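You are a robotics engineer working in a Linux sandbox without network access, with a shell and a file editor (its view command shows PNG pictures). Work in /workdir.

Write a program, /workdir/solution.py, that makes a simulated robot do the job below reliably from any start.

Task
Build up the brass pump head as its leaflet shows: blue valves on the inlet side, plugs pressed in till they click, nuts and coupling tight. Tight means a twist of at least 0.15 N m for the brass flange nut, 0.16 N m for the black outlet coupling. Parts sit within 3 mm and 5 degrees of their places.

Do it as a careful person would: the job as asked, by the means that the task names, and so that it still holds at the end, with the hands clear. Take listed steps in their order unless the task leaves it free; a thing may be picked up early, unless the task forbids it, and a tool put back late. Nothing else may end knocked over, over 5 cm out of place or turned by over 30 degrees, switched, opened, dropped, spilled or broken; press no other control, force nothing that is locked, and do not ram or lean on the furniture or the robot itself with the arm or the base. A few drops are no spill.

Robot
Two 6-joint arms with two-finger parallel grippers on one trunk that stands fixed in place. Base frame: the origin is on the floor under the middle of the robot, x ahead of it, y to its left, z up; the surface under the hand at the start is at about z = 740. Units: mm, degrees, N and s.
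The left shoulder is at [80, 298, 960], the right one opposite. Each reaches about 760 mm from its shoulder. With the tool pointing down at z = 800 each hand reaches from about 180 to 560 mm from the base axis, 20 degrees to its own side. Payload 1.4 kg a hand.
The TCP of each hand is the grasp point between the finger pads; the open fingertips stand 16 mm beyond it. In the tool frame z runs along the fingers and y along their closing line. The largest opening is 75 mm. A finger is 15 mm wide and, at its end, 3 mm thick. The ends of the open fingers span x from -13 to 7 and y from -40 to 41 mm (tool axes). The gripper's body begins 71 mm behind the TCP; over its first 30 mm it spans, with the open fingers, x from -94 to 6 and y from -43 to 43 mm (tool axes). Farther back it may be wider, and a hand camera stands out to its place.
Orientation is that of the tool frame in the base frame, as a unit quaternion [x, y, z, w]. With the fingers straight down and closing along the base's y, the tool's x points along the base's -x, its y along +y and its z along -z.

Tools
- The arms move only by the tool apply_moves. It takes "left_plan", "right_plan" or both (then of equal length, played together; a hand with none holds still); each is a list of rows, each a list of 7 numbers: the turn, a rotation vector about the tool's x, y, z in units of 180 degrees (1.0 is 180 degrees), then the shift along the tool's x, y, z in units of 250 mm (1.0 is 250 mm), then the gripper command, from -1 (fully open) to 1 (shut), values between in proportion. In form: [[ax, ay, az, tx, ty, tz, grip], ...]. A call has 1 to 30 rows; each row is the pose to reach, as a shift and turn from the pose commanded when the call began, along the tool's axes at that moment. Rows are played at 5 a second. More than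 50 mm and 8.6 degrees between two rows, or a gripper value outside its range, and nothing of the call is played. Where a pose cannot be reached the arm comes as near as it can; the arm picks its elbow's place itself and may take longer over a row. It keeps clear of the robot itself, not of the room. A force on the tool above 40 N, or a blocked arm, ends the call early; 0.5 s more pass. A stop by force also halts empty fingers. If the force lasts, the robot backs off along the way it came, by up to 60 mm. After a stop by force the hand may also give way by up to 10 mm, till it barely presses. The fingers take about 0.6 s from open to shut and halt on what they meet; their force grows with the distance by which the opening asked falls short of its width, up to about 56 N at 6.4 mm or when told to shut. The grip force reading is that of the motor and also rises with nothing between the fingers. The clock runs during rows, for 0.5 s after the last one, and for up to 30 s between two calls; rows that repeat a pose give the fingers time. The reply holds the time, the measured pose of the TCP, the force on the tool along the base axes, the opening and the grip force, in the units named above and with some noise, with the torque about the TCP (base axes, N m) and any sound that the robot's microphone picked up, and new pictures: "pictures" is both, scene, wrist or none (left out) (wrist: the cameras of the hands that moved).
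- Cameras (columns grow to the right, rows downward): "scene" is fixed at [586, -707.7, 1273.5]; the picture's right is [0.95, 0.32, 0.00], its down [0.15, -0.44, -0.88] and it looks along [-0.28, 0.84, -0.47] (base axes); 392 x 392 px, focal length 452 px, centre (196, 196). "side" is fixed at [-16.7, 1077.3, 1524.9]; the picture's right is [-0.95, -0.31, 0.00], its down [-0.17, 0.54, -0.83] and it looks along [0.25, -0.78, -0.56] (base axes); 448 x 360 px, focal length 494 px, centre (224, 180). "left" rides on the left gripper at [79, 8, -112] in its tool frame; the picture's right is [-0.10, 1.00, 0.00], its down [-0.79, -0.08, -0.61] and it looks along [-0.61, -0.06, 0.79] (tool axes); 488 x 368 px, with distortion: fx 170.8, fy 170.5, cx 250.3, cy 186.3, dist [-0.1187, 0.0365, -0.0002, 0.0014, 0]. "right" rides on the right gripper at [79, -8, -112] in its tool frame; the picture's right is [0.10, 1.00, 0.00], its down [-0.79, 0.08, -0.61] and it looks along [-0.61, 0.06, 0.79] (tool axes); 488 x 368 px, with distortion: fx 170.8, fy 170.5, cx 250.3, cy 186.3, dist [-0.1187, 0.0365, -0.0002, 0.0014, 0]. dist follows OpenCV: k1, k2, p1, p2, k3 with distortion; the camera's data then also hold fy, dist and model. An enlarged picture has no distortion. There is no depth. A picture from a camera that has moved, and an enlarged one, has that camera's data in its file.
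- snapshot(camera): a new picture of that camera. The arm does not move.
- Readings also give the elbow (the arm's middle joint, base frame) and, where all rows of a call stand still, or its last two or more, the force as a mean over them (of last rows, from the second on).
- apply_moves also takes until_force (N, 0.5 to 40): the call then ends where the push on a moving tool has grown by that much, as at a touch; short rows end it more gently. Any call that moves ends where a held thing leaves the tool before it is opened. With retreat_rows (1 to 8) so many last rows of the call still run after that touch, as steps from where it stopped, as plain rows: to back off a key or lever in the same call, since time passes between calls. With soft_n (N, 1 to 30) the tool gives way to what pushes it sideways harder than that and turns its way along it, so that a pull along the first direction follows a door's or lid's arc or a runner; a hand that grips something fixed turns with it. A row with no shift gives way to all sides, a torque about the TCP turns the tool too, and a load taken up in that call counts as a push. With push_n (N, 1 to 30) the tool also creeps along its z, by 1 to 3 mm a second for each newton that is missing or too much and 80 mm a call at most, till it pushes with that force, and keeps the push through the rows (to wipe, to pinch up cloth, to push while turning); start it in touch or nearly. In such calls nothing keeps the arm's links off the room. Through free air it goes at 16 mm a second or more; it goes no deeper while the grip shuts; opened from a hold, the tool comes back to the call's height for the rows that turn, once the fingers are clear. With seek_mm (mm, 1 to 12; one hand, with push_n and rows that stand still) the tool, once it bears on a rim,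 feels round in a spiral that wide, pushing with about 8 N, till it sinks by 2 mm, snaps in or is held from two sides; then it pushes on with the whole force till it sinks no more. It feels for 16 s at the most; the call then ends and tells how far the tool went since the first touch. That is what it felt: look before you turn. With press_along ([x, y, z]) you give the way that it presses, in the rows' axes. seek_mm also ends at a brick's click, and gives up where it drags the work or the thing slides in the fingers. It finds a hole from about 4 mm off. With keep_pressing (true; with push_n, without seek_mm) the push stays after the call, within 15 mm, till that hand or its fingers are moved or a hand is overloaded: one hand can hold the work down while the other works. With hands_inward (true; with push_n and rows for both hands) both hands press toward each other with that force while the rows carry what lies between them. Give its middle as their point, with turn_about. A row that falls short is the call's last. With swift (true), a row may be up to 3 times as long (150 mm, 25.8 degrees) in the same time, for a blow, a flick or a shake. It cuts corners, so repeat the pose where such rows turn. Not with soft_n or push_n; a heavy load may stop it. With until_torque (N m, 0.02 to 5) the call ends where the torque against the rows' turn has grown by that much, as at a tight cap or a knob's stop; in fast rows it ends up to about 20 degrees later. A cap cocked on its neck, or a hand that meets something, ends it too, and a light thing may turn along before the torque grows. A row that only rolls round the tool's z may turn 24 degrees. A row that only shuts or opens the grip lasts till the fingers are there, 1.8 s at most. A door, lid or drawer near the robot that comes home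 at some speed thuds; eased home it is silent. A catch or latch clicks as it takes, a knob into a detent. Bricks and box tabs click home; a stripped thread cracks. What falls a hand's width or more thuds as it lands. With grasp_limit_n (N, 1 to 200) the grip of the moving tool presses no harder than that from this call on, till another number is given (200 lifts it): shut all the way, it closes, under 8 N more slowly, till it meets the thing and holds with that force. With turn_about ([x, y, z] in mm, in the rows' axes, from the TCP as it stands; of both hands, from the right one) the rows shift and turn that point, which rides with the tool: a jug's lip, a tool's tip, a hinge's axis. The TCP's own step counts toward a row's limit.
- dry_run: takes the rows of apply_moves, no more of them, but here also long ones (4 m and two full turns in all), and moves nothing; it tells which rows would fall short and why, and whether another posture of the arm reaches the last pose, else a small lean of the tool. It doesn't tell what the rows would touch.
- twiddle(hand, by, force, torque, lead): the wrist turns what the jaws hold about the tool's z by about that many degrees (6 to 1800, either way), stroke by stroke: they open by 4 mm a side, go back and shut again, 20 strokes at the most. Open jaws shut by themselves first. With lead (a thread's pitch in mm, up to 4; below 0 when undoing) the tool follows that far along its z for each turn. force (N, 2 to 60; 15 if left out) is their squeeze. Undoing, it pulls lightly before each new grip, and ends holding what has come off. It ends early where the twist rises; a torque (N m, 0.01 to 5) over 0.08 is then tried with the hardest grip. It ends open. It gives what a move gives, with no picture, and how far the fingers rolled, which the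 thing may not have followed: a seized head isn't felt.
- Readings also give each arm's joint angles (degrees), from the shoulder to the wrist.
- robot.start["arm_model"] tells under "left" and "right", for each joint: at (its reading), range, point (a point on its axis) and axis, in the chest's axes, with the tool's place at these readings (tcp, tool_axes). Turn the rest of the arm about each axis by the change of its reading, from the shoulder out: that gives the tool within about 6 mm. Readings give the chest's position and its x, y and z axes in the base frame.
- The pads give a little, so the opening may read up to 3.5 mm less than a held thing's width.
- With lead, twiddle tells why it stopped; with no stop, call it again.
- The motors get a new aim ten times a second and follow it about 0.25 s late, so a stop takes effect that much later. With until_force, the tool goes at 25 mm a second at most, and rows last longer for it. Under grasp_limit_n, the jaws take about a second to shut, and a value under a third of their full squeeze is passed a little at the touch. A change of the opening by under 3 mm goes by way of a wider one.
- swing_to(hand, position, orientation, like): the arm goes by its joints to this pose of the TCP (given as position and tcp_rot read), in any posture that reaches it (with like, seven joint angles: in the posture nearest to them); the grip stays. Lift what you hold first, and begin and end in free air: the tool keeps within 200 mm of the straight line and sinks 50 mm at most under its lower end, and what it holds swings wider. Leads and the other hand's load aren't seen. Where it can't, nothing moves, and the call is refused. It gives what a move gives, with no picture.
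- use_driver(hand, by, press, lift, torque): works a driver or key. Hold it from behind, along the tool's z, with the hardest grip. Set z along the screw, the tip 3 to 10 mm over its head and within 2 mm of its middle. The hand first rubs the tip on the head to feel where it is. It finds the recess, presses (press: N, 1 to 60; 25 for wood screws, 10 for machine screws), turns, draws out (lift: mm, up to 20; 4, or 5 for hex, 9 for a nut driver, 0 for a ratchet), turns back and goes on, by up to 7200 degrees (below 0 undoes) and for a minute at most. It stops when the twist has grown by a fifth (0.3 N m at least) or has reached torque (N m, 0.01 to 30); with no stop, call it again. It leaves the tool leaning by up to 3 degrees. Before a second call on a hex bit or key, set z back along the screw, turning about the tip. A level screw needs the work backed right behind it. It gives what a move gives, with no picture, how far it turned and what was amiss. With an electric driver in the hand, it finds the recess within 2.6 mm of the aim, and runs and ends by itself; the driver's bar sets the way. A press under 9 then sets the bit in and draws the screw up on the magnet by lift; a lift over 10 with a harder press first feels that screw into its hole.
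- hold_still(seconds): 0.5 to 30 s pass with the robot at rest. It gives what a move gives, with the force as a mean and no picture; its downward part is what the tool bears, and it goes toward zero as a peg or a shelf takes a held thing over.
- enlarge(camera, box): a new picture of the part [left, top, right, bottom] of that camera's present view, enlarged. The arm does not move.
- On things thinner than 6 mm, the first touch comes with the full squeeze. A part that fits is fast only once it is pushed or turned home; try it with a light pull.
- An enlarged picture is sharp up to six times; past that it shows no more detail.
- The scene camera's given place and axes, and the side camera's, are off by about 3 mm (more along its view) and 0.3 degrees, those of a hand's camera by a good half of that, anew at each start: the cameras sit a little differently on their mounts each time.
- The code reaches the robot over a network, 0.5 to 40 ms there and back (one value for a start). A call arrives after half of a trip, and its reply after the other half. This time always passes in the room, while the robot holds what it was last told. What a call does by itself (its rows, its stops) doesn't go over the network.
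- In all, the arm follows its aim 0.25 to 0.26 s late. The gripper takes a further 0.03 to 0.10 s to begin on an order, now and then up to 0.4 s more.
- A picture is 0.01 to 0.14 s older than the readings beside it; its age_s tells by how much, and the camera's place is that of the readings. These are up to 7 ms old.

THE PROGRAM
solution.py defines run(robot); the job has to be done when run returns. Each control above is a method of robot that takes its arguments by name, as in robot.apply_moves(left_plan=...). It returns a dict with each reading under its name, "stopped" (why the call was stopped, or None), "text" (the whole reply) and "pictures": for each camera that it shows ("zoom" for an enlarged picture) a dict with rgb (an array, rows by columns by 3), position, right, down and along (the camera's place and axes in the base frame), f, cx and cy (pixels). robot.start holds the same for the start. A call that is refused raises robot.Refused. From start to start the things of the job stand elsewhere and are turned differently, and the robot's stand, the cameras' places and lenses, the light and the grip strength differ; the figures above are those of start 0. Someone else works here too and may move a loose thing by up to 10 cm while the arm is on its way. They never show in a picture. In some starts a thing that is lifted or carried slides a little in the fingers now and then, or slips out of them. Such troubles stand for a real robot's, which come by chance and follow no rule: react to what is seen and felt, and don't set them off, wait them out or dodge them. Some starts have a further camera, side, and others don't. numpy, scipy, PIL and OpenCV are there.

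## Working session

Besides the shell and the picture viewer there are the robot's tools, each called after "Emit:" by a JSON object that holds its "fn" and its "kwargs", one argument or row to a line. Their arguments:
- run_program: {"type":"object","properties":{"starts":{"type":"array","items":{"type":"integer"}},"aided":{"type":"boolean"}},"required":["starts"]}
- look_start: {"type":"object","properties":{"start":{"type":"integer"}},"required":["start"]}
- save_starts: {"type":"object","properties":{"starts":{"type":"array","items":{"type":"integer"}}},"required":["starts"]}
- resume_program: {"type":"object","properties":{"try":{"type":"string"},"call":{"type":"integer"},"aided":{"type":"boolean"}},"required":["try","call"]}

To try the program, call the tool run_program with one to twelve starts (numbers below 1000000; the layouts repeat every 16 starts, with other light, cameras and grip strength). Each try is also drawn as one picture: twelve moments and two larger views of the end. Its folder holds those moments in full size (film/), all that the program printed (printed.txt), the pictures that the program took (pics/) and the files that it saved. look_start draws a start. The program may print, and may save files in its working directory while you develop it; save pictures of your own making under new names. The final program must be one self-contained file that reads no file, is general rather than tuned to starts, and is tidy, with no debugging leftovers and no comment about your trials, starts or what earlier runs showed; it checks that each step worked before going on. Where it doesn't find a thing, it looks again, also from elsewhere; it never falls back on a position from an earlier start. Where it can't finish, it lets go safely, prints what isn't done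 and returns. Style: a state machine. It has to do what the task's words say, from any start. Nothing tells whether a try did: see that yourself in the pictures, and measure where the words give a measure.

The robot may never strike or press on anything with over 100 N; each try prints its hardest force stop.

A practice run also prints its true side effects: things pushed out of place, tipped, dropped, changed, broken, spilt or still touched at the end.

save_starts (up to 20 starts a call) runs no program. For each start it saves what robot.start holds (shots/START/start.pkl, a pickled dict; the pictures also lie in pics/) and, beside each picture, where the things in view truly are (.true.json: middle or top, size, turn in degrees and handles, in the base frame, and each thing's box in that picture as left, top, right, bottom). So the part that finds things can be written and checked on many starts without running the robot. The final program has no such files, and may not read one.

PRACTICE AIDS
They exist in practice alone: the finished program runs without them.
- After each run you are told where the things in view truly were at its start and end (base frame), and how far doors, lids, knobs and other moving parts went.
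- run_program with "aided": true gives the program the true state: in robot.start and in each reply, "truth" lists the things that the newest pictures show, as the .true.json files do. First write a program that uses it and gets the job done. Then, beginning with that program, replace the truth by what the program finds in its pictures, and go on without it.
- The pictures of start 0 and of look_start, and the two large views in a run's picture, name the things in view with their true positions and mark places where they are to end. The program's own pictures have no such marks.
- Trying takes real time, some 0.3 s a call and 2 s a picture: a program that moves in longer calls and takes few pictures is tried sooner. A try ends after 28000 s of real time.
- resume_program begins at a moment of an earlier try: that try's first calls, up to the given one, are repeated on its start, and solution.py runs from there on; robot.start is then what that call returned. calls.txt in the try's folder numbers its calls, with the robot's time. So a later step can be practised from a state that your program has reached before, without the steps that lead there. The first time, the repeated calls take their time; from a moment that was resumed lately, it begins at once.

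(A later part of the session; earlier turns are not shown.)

View /workdir/view/r1.png

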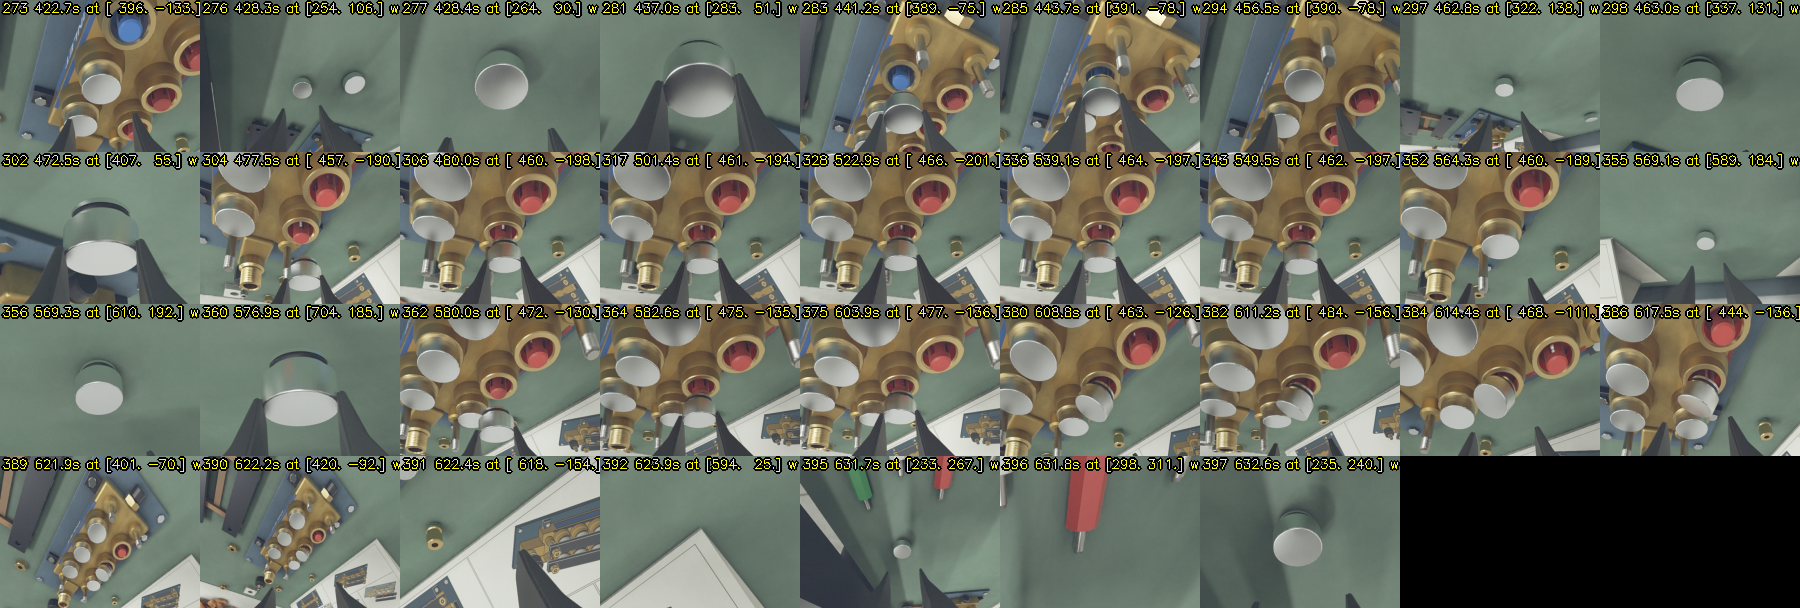

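View /workdir/view/r2.png

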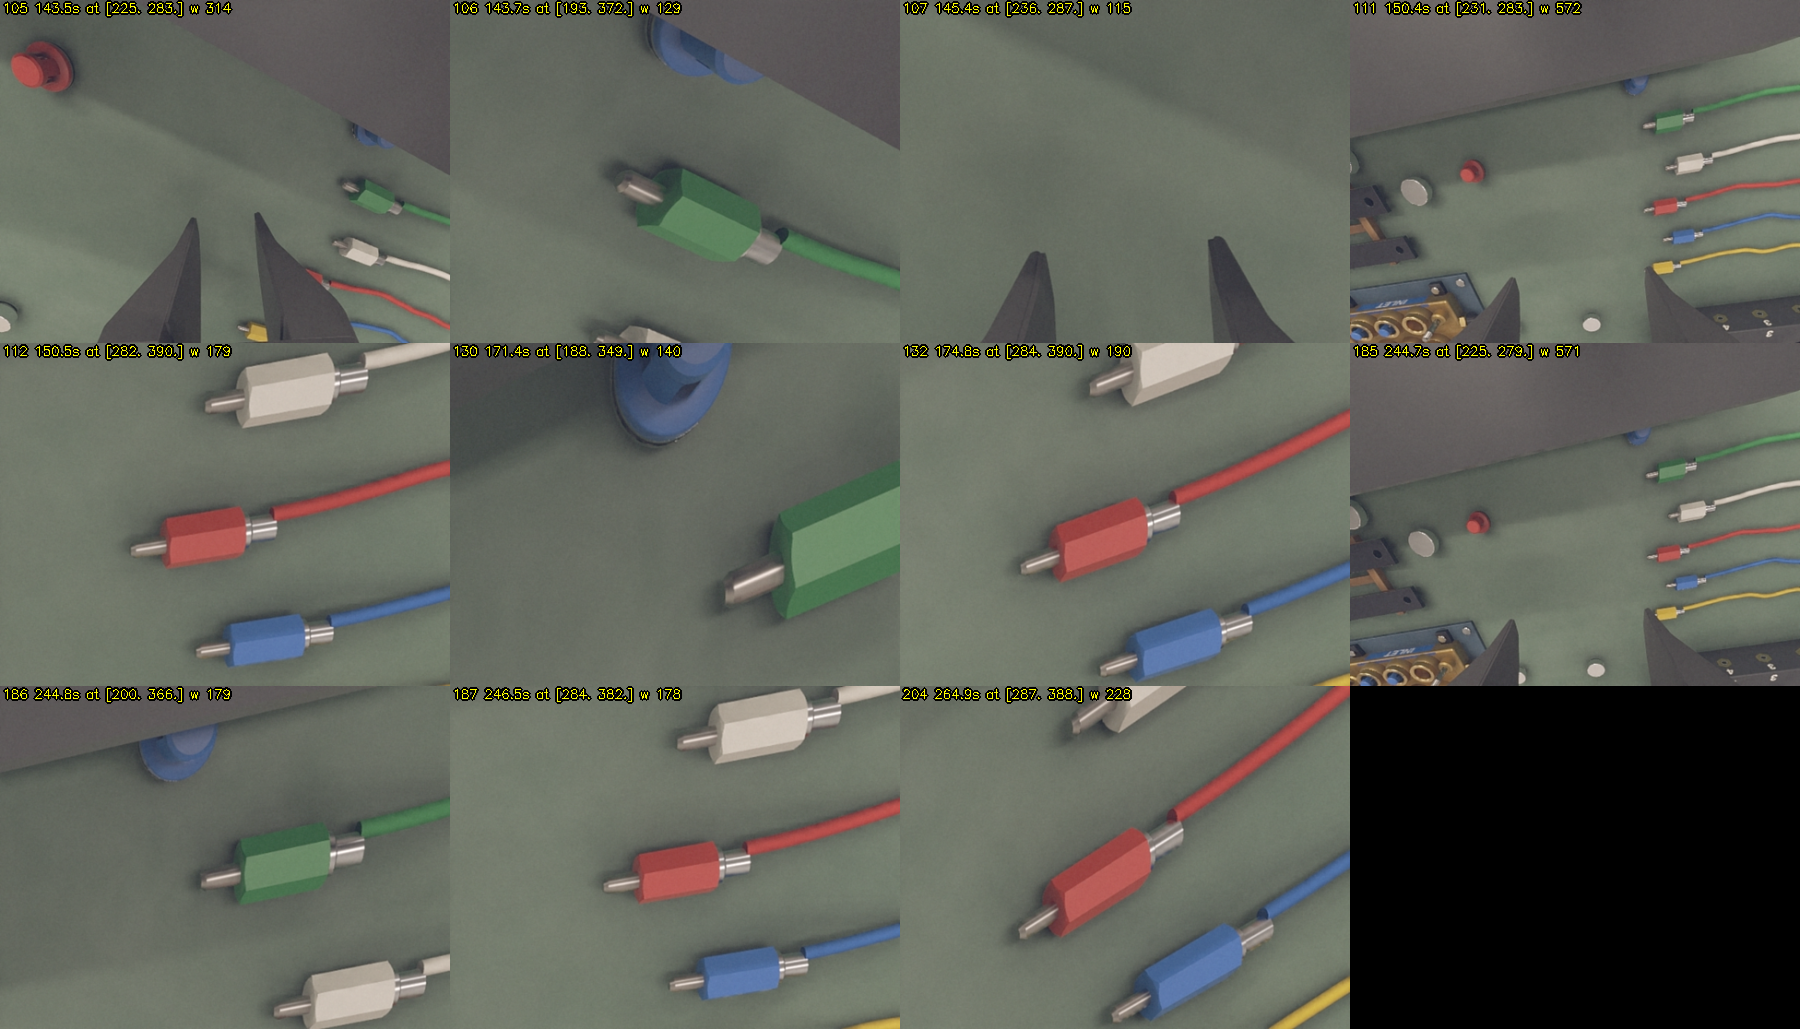

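```bash
cd /workdir; wc src/*.py; cat src/z_main.py
```

```text
   123    504   3978 src/a_geometry.py
   202   1462  10849 src/b_shapes.py
   245   1699  13028 src/c_vision.py
   304   1765  15039 src/d_arm.py
    42    296   2176 src/e_room.py
   132    844   6322 src/f_parts.py
   180   1132   9538 src/g_bench.py
   339   2609  18816 src/h_plan.py
    98    618   4802 src/i_skills.py
   597   3005  27196 src/z_main.py
  2262  13934 111744 total
# ----------------------------------------------------------------------------------------------
# The job as a state machine: each state's method does its work and names the next state
# ----------------------------------------------------------------------------------------------

SURVEY_POINTS = np.array([(x, side * y, 0) for side in (-1, 1)
                          for x, y in ((-140, 90), (130, 90), (130, 265), (-140, 265))])    # round the head
PECKS = np.r_[np.zeros((2, 3)), 1.6 * ring(4), 2.8 * ring(6, 0.3)]    # where a part is tried round its hole
WRIST_FRICTION = 0.38    # N m that are added to a twist, to be sure of it
SNUG = 0.6               # mm over its cover at which a nut waits for the other one, lest the cover tilt
MOST_TRIES = 12          # for one part


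class State(Enum):
    FIND_HEAD = auto()
    SURVEY = auto()
    SEARCH = auto()
    CHOOSE = auto()
    APPROACH = auto()
    HOOK = auto()
    RAKE = auto()
    DRAG = auto()
    GRASP = auto()
    SET_DOWN = auto()
    CARRY = auto()
    ALIGN = auto()
    INSERT = auto()
    RELEASE = auto()
    CHECK = auto()
    PUSH = auto()
    ENGAGE = auto()
    SCREW = auto()
    REGRIP = auto()
    TIGHTEN = auto()
    RECOVER = auto()
    FINISH = auto()


@dataclass
class Step:
    """One place on the head, and how the work on it has gone so far."""
    kind: Kind
    place: tuple
    pose: Pose = None    # of the part, once it has been offered to its place
    left_at: Pose = None    # of the tool, when it let go
    felt_home: bool = False
    tight: int = 0    # how often it has borne its twist
    tries: int = 0
    mishaps: int = 0
    surveys: int = 0
    pushes: int = 0
    strokes: int = 0
    turns: float = 0.0


class Job:
    def __init__(self, robot):
        self.robot = robot
        self.arms = [Arm(robot, "left"), Arm(robot, "right")]
        self.steps = [Step(kind, place) for kind in KINDS for place in kind.places]
        self.done = []
        self.bench = self.plan = self.held = self.last_seen = None
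        self.approaches = self.pecks = 0

    @property
    def step(self):
        return self.steps[0]

    @property
    def kind(self):
        return self.step.kind

    @property
    def seat(self):
        return self.bench.seat(self.kind, self.step.place)

    @property
    def rim(self):
        return self.seat.shifted((self.kind.rim - self.kind.seat) * Z)

    @property
    def span(self):
        """From the middle of the part to the holes by which it goes on."""
        return STUD_Y * (self.kind is COVERS)

    @property
    def height(self):
        """Of the held part's base over the mat, at its higher end."""
        return (self.arm.tool @ self.held @ np.outer([-self.span, self.span], Y))[:, 2].max() - MAT_Z

    @property
    def proud(self):
        """How far the part on its place stands over its seat."""
        return self.step.pose.p[2] - self.seat.p[2]

    @property
    def home(self):
        """Whether the part on its place is right down; a screwed one has to be tight at the end of its thread."""
        kind, step = self.kind, self.step
        if not kind.twist:
            return self.proud < 1.8 or step.felt_home
        thread_left = min(self.proud, kind.entered - kind.seat - step.turns * kind.pitch)
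        return step.tight and thread_left < 0.7 * min(step.tight, 3)

    @property
    def gripping(self):
        return self.arm.opening == 0 and self.kind.width - 4.5 < self.arm.width < self.kind.widest + 2

    def use(self, arm):
        if arm is not self.arm:
            self.take_posture(self.arm.rest)
            arm.anchor()
        self.arm = arm

    def open_to(self, opening):
        if abs(self.arm.width - opening) > 3:
            self.arm.grip(opening)

    def take_posture(self, goal):
        """Travels with the part that is held, or clear of the one that was left on its place."""
        load = NO_LOAD if self.held is None else self.kind.load(self.held)
        left = [Part(step.kind, step.pose) for step in self.steps[:1] if step.pose is not None and self.held is None]
        travel(self.bench, self.arm, goal, load, left)

    def go_to(self, tool):
        self.take_posture(self.arm.calibration.joints(tool))

    def hover(self):
        """Brings the hand that the plan names over its part, opened as planned."""
        self.use(self.plan.arm)
        self.open_to(self.plan.opening)
        off = self.arm.tool.twist_to(self.plan.hover)
        if norm(off[:3]) > 5 or norm(off[3:]) > 5 * DEG:
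            self.go_to(self.plan.hover)

    def rise(self, height):
        self.arm.glide(self.arm.tool.shifted(height * Z))

    def shut(self, limit=200):
        self.arm.grip(0, limit)
        if not self.gripping:
            raise Mishap(f"the fingers didn't close on the {self.kind.name}")

    def let_go(self):
        self.arm.grip(min(self.arm.width + 11, OPEN))
        self.held = None
        self.rise(35)

    def best_lookout(self, point):
        return min(self.arms, key=lambda arm: lookout(self.bench, arm, point)[0])

    def look_down(self, arm, point):
        self.use(arm)
        arm.opening = OPEN
        self.take_posture(lookout(self.bench, arm, point)[1])
        self.bench.sight(arm, arm.look(self.bench.head @ HEAD.corners))
        self.bench.scan(arm, point, 190)

    def seating_cost(self, arm, held):
        if abs(held.up[1]) > 0.37:
            return math.inf
        return best_seating(self.bench, arm, self.kind, held, self.step.place)[1]

    def set_down_cost(self, arm, held):
        return best_set_down(self.bench, arm, self.kind, held)[1]

    def plans(self, parts):
        """Ways to go on with one of these parts: to seat it, to set it down better, or to draw it out."""
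        bench, spurned = self.bench, self.bench.failed_grips
        for part in (part for part in parts if part.upright):
            yield plan_pick(bench, self.arms, part, self.seating_cost, spurned)
        for part in parts:
            yield plan_pick(bench, self.arms, part, self.set_down_cost, spurned)
        for part in parts:
            if self.kind is COVERS:
                yield plan_drag(bench, self.arms, part, self.seating_cost)
            else:
                yield plan_rake(bench, self.arms, part)

    def watch_part(self, also=np.zeros((0, 3))):
        """Looks how the part sits in the fingers; gives the rest of a picture that also shows these points."""
        arm, shape = self.arm, Part(self.kind, self.arm.tool @ self.held).look
        view = arm.look(np.r_[also, arm.tool @ self.held @ (shape.corners + 14 * unit(shape.corners - shape.middle))])
        prior = arm.mount.inv @ self.held
        fit = fit_edges(view, shape, prior, prior, spread_about(self.held, PAD, 0.6, [0.5, 0.7, 0.5]))
        note("  held", fit.support, twdeg(prior.twist_to(fit.pose)).round(1))
        best = fit.support + 0.06
        for held, doubt in slides(self.kind, self.held) if fit.support < 0.7 else ():
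            slid = fit_shape(view, shape, arm.mount.inv @ held, doubt)
            score = slid.support - 0.01 * max(surprise(held, doubt, arm.mount @ slid.pose) - 4, 0)
            note("    slid", slid.support, twdeg(prior.twist_to(slid.pose)).round(1), score)
            if score > best:
                fit, best = slid, score
        if fit.support > 0.4:
            self.held = arm.mount @ fit.pose
        elif not self.gripping:
            raise Mishap(f"the {self.kind.name} has slipped")
        view.hide(arm.mount.inv @ self.held @ shape.corners, 1.5)
        return view

    def watch_work(self):
        """Looks at the held part and at the head behind it, and tells whether the head was made out."""
        return self.bench.sight(self.arm, self.watch_part(ball(self.rim.p, 60)))

    def see_in_place(self):
        """Looks for the part on its place and notes how it stands; tells whether it is there."""
        kind, step = self.kind, self.step
        if unit(self.arm.tool @ self.arm.mount.p - self.seat.p)[2] > 0.965:    # heights don't show from straight above
            return False
        view = self.arm.look(np.r_[ball(self.seat @ kind.shape.middle, 55), self.seat @ (1.1 * kind.shape.corners)])
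        if view is None:
            return False
        view.screens = [(kind.shape, self.seat)]
        if not self.bench.sight(self.arm, view):
            return False
        view.screens = [(self.bench.built, self.bench.head)]
        lowest = Pose(self.seat.p) @ spin(Z, self.seat.yaw if kind is COVERS else step.pose.yaw)
        guesses = [view.pose.inv @ lowest.shifted(rise * Z) for rise in np.arange(0, kind.rim - kind.seat + 1, 2)]
        doubt = spread([0.3, 0.3, 2], [0.3, 0.3, 15 if kind is NUTS else 0.3])
        fit = max((fit_edges(view, kind.shape, guess, guess, doubt) for guess in guesses), key=lambda fit: fit.support)
        note("  seated", fit.support, fit.count, (self.seat.inv @ view.pose @ fit.pose).p)
        higher = (view.pose @ fit.pose).p[2] - step.pose.p[2]
        if fit.support > 0.45 and (abs(higher) > 3 or not kind.pitch):    # else counted turns are more exact
            step.pose = step.pose.shifted(higher * Z)
        return fit.support > 0.45

    def count_turn(self, start):
        """Notes how far the part has been screwed on since the hand had this heading, and gives that angle."""
        end = self.plan.heading(self.arm.tool)
        turns = (start - end) / (2 * math.pi)
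        self.step.turns += turns
        self.step.pose = Pose(self.seat.p + max(self.proud - turns * self.kind.pitch, 0) * Z) @ spin(Z, end)
        return start - end

    def see_from(self, tool):
        self.go_to(tool)
        return self.see_in_place()

    def find_head(self):
        """Finds the pump head in any camera, if need be after turning the arms, and parks them."""
        for azimuth in (1, 0.3, -0.3, 1):
            cameras = sorted(self.robot.start["pictures"], key=lambda name: name in ("left", "right"))
            head = next(filter(None, (find_head(self.robot, camera) for camera in cameras)), None)
            for arm in self.arms:
                arm.follow([arm.rest * [1 if head else azimuth, 1, 1, 1, 1, 1]])
                arm.anchor()
            if head:
                self.bench = Bench(head)
                return State.SURVEY
        print("The pump head wasn't found.")
        return State.FINISH

    def survey(self):
        """Looks over the whole mat, each time from other points."""
        points = self.bench.head @ (SURVEY_POINTS + 50 * bool(self.step.surveys) * ring(1, 2.4 * self.step.surveys))
        self.step.surveys += 1
        looks = [(self.best_lookout(point), point) for point in points]
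        for arm, point in sorted(looks, key=lambda look: look[0] is not self.arm):
            self.look_down(arm, point)
        return State.CHOOSE

    def search(self):
        """Looks round where the part was last."""
        point = np.r_[self.last_seen[:2], MAT_Z]
        at_hand = math.isfinite(lookout(self.bench, self.arm, point)[0])
        self.look_down(self.arm if at_hand else self.best_lookout(point), point)
        return State.CHOOSE

    def choose(self):
        """Picks the part for the next place."""
        self.bench.build_up((step.kind, step.place) for step in self.done + self.steps[1:] if step.pose is not None)
        if self.steps and self.step.pose is not None:
            return State.ENGAGE
        if not self.steps or self.step.tries >= MOST_TRIES:
            return State.FINISH
        self.step.tries += 1
        self.approaches = self.pecks = 0
        parts = sorted((part for part in self.bench.parts if part.kind is self.kind), key=lambda part: -part.score)
        needed = sum(step.kind is self.kind and step.pose is None for step in self.steps)
        parts = sorted(parts[:needed], key=lambda part: norm(part.middle - self.seat.p))
        self.plan = next(filter(None, self.plans(parts)), None)
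        if self.plan:
            return State.APPROACH
        print(f"No {self.kind.name} can be taken." if parts else f"No loose {self.kind.name} was seen.")
        return State.SURVEY if self.step.surveys < 3 else State.FINISH

    def approach(self):
        """Goes over the part, looks at it again and plans anew."""
        plan, part, bench = self.plan, self.plan.part, self.bench
        self.last_seen = part.middle
        if self.kind is COVERS:
            self.look_down(plan.arm, part.middle)
        else:
            self.use(plan.arm)
            self.open_to(plan.opening)
            for out in (0, 25, 50, 75):
                hover = plan.hover.shifted(out * (X + 0.5 * Z))
                eye = hover @ self.arm.mount.p
                if np.isinf(STAND.cast(eye, unit(part.pose @ part.kind.shape.corners - 10 * X - eye))[0]).all():
                    break
            self.go_to(hover)
            if plan.track is not None or math.pi - hover.tilt > FLATTEST - DEG:
                bench.gauge(self.arm, part)
            bench.scan(self.arm, part.middle, 100)
        bench.parts = [other for other in bench.parts if other is not part]
        alike = [kind for kind in KINDS if kind.stuffs == self.kind.stuffs]
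        part = bench.inspect(self.arm, part.middle, part.heading, alike, expected=part)
        self.plan = next(filter(None, self.plans([part] if part and part.kind is self.kind else [])), None)
        if not self.plan:
            raise Mishap(f"the {self.kind.name} doesn't lie as it did")
        self.approaches += 1
        changed = self.plan.arm is not self.arm or norm(plan.tool.twist_to(self.plan.tool)[3:]) > 35 * DEG
        if changed and self.approaches < 3:
            return State.APPROACH
        if self.plan.track is None:
            return State.GRASP
        return State.HOOK if self.kind is COVERS else State.RAKE

    def hook(self):
        """Sets the fingertips into a cover's hole, after a close look and a first descent that shows the miss."""
        self.hover()
        part = self.plan.part
        view = self.bench.close_view(self.arm, part.middle, 115)
        seen = view and identify(view, part.middle, part.heading, [COVERS])
        if seen and seen.score > LIKELY - 0.05:
            part.pose = seen.pose
            self.plan = plan_drag(self.bench, self.arms, part, self.seating_cost) or self.plan
            self.hover()
        arm, tool = self.arm, self.plan.tool
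        for lowest in (4, -3):
            descent = np.array([20 * way_off(tool) + 8 * Z, 9 * Z, lowest * Z])
            arm.follow(arm.calibration.joints(tool.shifted(descent)), 0.12, rest=1)
            note("  landed", arm.tool @ HEEL - self.plan.tool @ HEEL)
            tool = tool.shifted((self.plan.tool @ HEEL - arm.tool @ HEEL) * (X + Y))
        return State.DRAG

    def rake(self):
        """Lays the fingertips over a part that is too far off."""
        self.hover()
        arm, tool = self.arm, self.plan.tool
        arm.glide(tool.shifted(6 * Z), 0.15, rest=1)
        trim(arm, Pose(HEEL), Pose(tool @ HEEL), 0, 1.5)
        sink(arm, HEEL, 14)
        return State.DRAG

    def drag(self):
        """Draws the part along with the tips of the shut fingers, to where it can be taken."""
        arm, plan = self.arm, self.plan
        note("  hooked", arm.tool @ HEEL - plan.tool @ HEEL)
        peek(self.robot, plan.tool @ HEEL, 60)
        self.bench.parts.remove(plan.part)
        track = np.linspace(plan.track[:-1], plan.track[1:], 2, endpoint=False, axis=1).reshape(-1, 3)
        arm.play(bearing_along(arm, arm.tool.shifted(track - 2 * Z), HEEL, 2 + 1.2 * self.kind.weight))
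        note("  dragged", arm.tool @ HEEL - plan.tool @ HEEL, plan.track[-1], np.degrees(arm.lead), arm.force)
        peek(self.robot, self.last_seen + plan.track[-1] / 2, 160)
        arm.glide(arm.tool.shifted(HOVER * way_off(arm.tool)))
        self.last_seen = plan.part.middle + 0.7 * plan.track[-1]
        return State.SEARCH

    def grasp(self):
        """Takes the part and lifts it."""
        arm, plan = self.plan.arm, self.plan
        self.bench.failed_grips.append(plan.tool)
        self.hover()
        arm.glide(plan.tool, 0.15, rest=1)
        note("  down", arm.tool.p - plan.tool.p)
        if self.kind is COVERS and bite(plan.part, arm.tool) < 1.5:
            arm.glide(plan.hover)
            raise Mishap("the fingers don't get down beside the cover")
        self.bench.parts.remove(plan.part)
        self.shut()
        note("  width", arm.width)
        self.bench.failed_grips.pop()
        held = arm.tool.inv @ plan.part.pose
        self.held = held.shifted(-Y * (held @ self.kind.shape.middle)[1])
        arm.weight = self.kind.weight
        arm.glide(plan.hover)
        self.watch_part()
        return State.CARRY if plan.part.upright else State.SET_DOWN

    def set_down(self):
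        """Puts the part on a free spot of the mat, to take it anew."""
        arm = self.arm
        tool, cost = best_set_down(self.bench, arm, self.kind, self.held)
        if not math.isfinite(cost):
            raise Mishap(f"there is no room to put the {self.kind.name} down")
        note("  spot", tool.p, cost, "lean", 180 - tool.tilt / DEG, "tilt", (tool @ self.held).tilt / DEG)
        self.go_to(tool.shifted(HOVER * Z))
        arm.glide(tool.shifted(4 * Z), 0.15)
        sink(arm, PAD.p, arm.tool.p[2] - tool.p[2] + 4)
        note("  set", arm.tool.p - tool.p)
        self.last_seen = arm.tool @ self.held @ self.kind.shape.middle
        self.let_go()
        return State.SEARCH

    def carry(self):
        """Brings the part over its place."""
        if not math.isfinite(self.seating_cost(self.arm, self.held)):
            return State.SET_DOWN
        tool = best_seating(self.bench, self.arm, self.kind, self.held, self.step.place)[0]
        self.go_to(tool.shifted((self.kind.rim - self.kind.seat + 30) * Z))
        self.watch_work()
        self.arm.heard = ""
        return State.ALIGN

    def align(self):
        """Lowers the part, upright, to just over the rim, and looks closely."""
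        yaw = (self.arm.tool @ self.held).yaw
        self.step.pose = Pose(self.rim.p) @ spin(Z, yaw - wrap(yaw - self.seat.yaw, math.pi) * bool(self.span))
        self.arm.glide(self.step.pose.shifted((6 + self.span / 30) * Z) @ self.held.inv, 0.15, rest=1)
        if not self.watch_work():
            raise Mishap(f"the head doesn't show behind the {self.kind.name}")
        return State.INSERT

    def insert(self):
        """Lets the part sink in lightly; if it doesn't go in, it is lifted for another try.

        A close fit is found by swaying. A plug is aimed at the top of its valve, and pressed till it clicks.
        """
        arm, kind = self.arm, self.kind
        goal = self.rim.shifted(PECKS[self.pecks] + 6 * (kind is PLUGS) * Z)
        if trim(arm, self.held, goal, self.span, 0.8):
            sink(arm, self.held.p, MAT_Z + self.height - goal.p[2] + 11)
            outward = unit((goal.p - arm.chain.foot) * (X + Y))
            for way in [outward, np.cross(Z, outward)] * (kind in (PLUGS, COUPLINGS)):
                if self.height > kind.rim - 3.3:
                    sway(arm, self.held.p, way)
        note("  peck", self.pecks, (arm.tool @ self.held).p - self.rim.p, np.degrees((arm.tool @ self.held).up[:2]),
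             self.span * wrap((arm.tool @ self.held).yaw - self.rim.yaw, math.pi), self.height - kind.rim)
        centred = norm(((arm.tool @ self.held).p - self.rim.p)[:2]) < 6
        if centred and kind.entered + 3 < self.height < kind.rim - 3.3:
            arm.glide(arm.tool.shifted((kind.entered - 1.5 - self.height) * Z), 0.1, rest=1)
            note("  in", self.height - kind.entered)
        if centred and self.height < min(kind.entered + 4, kind.rim - 3.3):
            self.step.pose = self.step.pose.shifted((kind.entered - kind.rim) * Z)
            if kind is not PLUGS or press(arm, self.held.p, 19):
                return State.RELEASE
        self.pecks += 1
        if self.pecks == len(PECKS):
            raise Mishap(f"the {kind.name} doesn't go in")
        self.rise(kind.rim + 16 - self.height)
        return State.ALIGN

    def release(self):
        """Lets go of the part in its place; a cover is nudged till it has sunk."""
        arm = self.arm
        if self.kind is COVERS:
            arm.grip(self.kind.width + 6)
            self.held, self.step.left_at = None, arm.tool
            sway = np.outer([13, -13, 13, 0], arm.tool.R[:, 1] * (X + Y))
            arm.follow(arm.calibration.joints(arm.tool.shifted(sway)), 0.15)
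        self.let_go()
        return State.CHECK

    def check(self):
        """Looks whether the part is where it belongs."""
        kind, step = self.kind, self.step
        if not (self.see_in_place() or any(map(self.see_from, vantages(self.bench, self.arm, kind, step.place)))):
            step.pose, self.last_seen = None, self.seat.p
            raise Mishap(f"the {kind.name} isn't in its place")
        if not self.home:
            return State.ENGAGE if kind.twist else State.PUSH
        self.done.append(self.steps.pop(0))
        return State.CHOOSE

    def push(self):
        """Presses on a part that stands proud, with the shut fingers."""
        arm = self.arm
        self.step.pushes += 1
        if self.step.pushes > 6:
            return State.FINISH
        if self.step.left_at is not None and self.step.pushes % 3:
            self.open_to(self.kind.width + 13)
            self.go_to(self.step.left_at.shifted(30 * Z))
            arm.glide(self.step.left_at, 0.15, rest=1)
            return State.RELEASE
        arm.grip(0)
        arm.heard = ""
        arm.glide(arm.tool.shifted(self.step.pose.p + (self.kind.shape.height + 5) * Z - arm.tool @ (TIP * Z)), 0.15)
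        sink(arm, TIP * Z, 8 + self.proud)
        press(arm, TIP * Z, 22 if self.kind is PLUGS else 7)
        self.step.felt_home = (arm.tool @ (TIP * Z))[2] < self.seat.p[2] + self.kind.shape.height + 1.5
        note("  felt", (arm.tool @ (TIP * Z))[2] - self.seat.p[2] - self.kind.shape.height, 180 - arm.tool.tilt / DEG)
        self.rise(35)
        arm.grip(OPEN / 2)
        return State.CHECK

    def engage(self):
        """Puts the open fingers round the part that is to be screwed on."""
        self.plan = plan_strokes(self.bench, self.arms, self.kind, self.step.place)
        if not self.plan:
            raise Mishap(f"there is no room to turn the {self.kind.name}")
        note("  strokes", self.plan.arm.side, np.degrees([self.plan.lean, self.plan.first, self.plan.last]), self.plan.cost)
        self.use(self.plan.arm)
        self.open_to(self.kind.widest + 16)
        heading = self.plan.start(self.step.pose)
        self.go_to(self.plan.tool(self.step.pose, heading).shifted(30 * Z))
        self.see_in_place()
        self.arm.glide(self.plan.tool(self.step.pose, heading), 0.15, rest=1)
        return State.SCREW

    def screw(self):
        """Makes one stroke, with a grip that slips before the thread is harmed."""
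        arm, step, strokes = self.arm, self.step, self.plan
        step.strokes += 1
        if step.strokes > 100 or step.turns > 16 or step.tight > 5:
            return State.FINISH
        off = arm.tool.p - strokes.tool(step.pose, strokes.heading(arm.tool)).p
        if norm(off[:2]) > 10:
            raise Mishap(f"the fingers aren't round the {self.kind.name}")
        if off[2] > 2.5:
            sink(arm, PAD.p, off[2])
        self.shut(30)
        start = strokes.heading(arm.tool)
        note("  start", (arm.tool.p - strokes.tool(step.pose, start).p).round(1), arm.width)
        waits = any(other.kind is NUTS and other.place[0] == step.place[0] and other.pose is None
                    for other in self.steps)
        to_go = 2 * math.pi * (self.proud - SNUG * waits) / self.kind.pitch
        resisted = to_go < 10 * DEG or stroke(arm, step.pose.p, min(start - strokes.last, to_go), self.kind.pitch)
        arrived = self.count_turn(start) > to_go - 10 * DEG
        note("  stroke", step.strokes, resisted, step.turns * 360, (arm.tool.p - strokes.tool(step.pose, step.pose.yaw).p).round(1), arm.width, arm.torque)
        if waits and arrived:
            self.let_go()
            self.steps.insert(1, self.steps.pop(0))
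            return State.CHOOSE
        return State.TIGHTEN if resisted or arrived else State.REGRIP

    def regrip(self):
        """Opens and swings back for the next stroke, with a look at the part's height now and then."""
        arm, step, strokes = self.arm, self.step, self.plan
        arm.grip(self.kind.widest + 16)
        headings = np.linspace(strokes.heading(arm.tool), strokes.start(step.pose), 20)
        arm.follow(arm.calibration.joints(strokes.tool(step.pose, headings)), 0.95)
        if step.strokes % 5 == 0:
            self.see_in_place()
        return State.SCREW

    def tighten(self):
        """Draws the part tight; if it turns freely after all, the strokes go on."""
        arm = self.arm
        self.shut()
        start = self.plan.heading(arm.tool)
        tight = wrench(arm, self.step.pose.p, start - self.plan.last, self.kind.twist + WRIST_FRICTION)
        arm.play([arm.q + BALANCE])
        self.count_turn(start)
        note("  tight", tight, self.step.turns * 360, self.proud)
        if not tight:
            return State.REGRIP
        self.step.tight += 1
        self.let_go()
        return State.CHECK

    def recover(self):
        """Gets the hand clear after a mishap, and finds out how things stand."""
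        if not self.steps or self.bench is None or self.step.mishaps >= 2 * MOST_TRIES:
            return State.FINISH
        self.step.mishaps += 1
        holding = self.arm.opening == 0 and self.arm.width > 3
        if self.held is not None and holding:
            self.step.pose = None
            self.rise(30)
            return State.SET_DOWN
        if self.held is not None:
            self.held, self.last_seen = None, self.arm.tool.p
        if holding:
            self.let_go()
        else:
            self.rise(30)
        if self.step.pose is not None:
            self.arm.grip(OPEN / 2)
            return State.CHECK
        return State.SURVEY if self.last_seen is None else State.SEARCH

    def finish(self):
        """Lets go of whatever is held where it rests, parks the arm and reports."""
        for kind in KINDS:
            missing = sum(step.kind is kind for step in self.steps)
            if missing:
                print(f"Not done: {missing} x {kind.name}")
        if not self.steps:
            print("The pump head is built up.")
        if self.held is not None:
            sink(self.arm, PAD.p, self.height)
        if self.bench is not None:
            self.let_go()
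            self.take_posture(self.arm.rest)
        return None


def run(robot):
    job, state = Job(robot), State.FIND_HEAD
    while state is not None:
        try:
            state = getattr(job, state.name.lower())()
        except (Mishap, robot.Refused, ValueError) as trouble:
            print(f"{state.name}: {trouble}")
            state = None if state is State.FINISH else State.RECOVER
```

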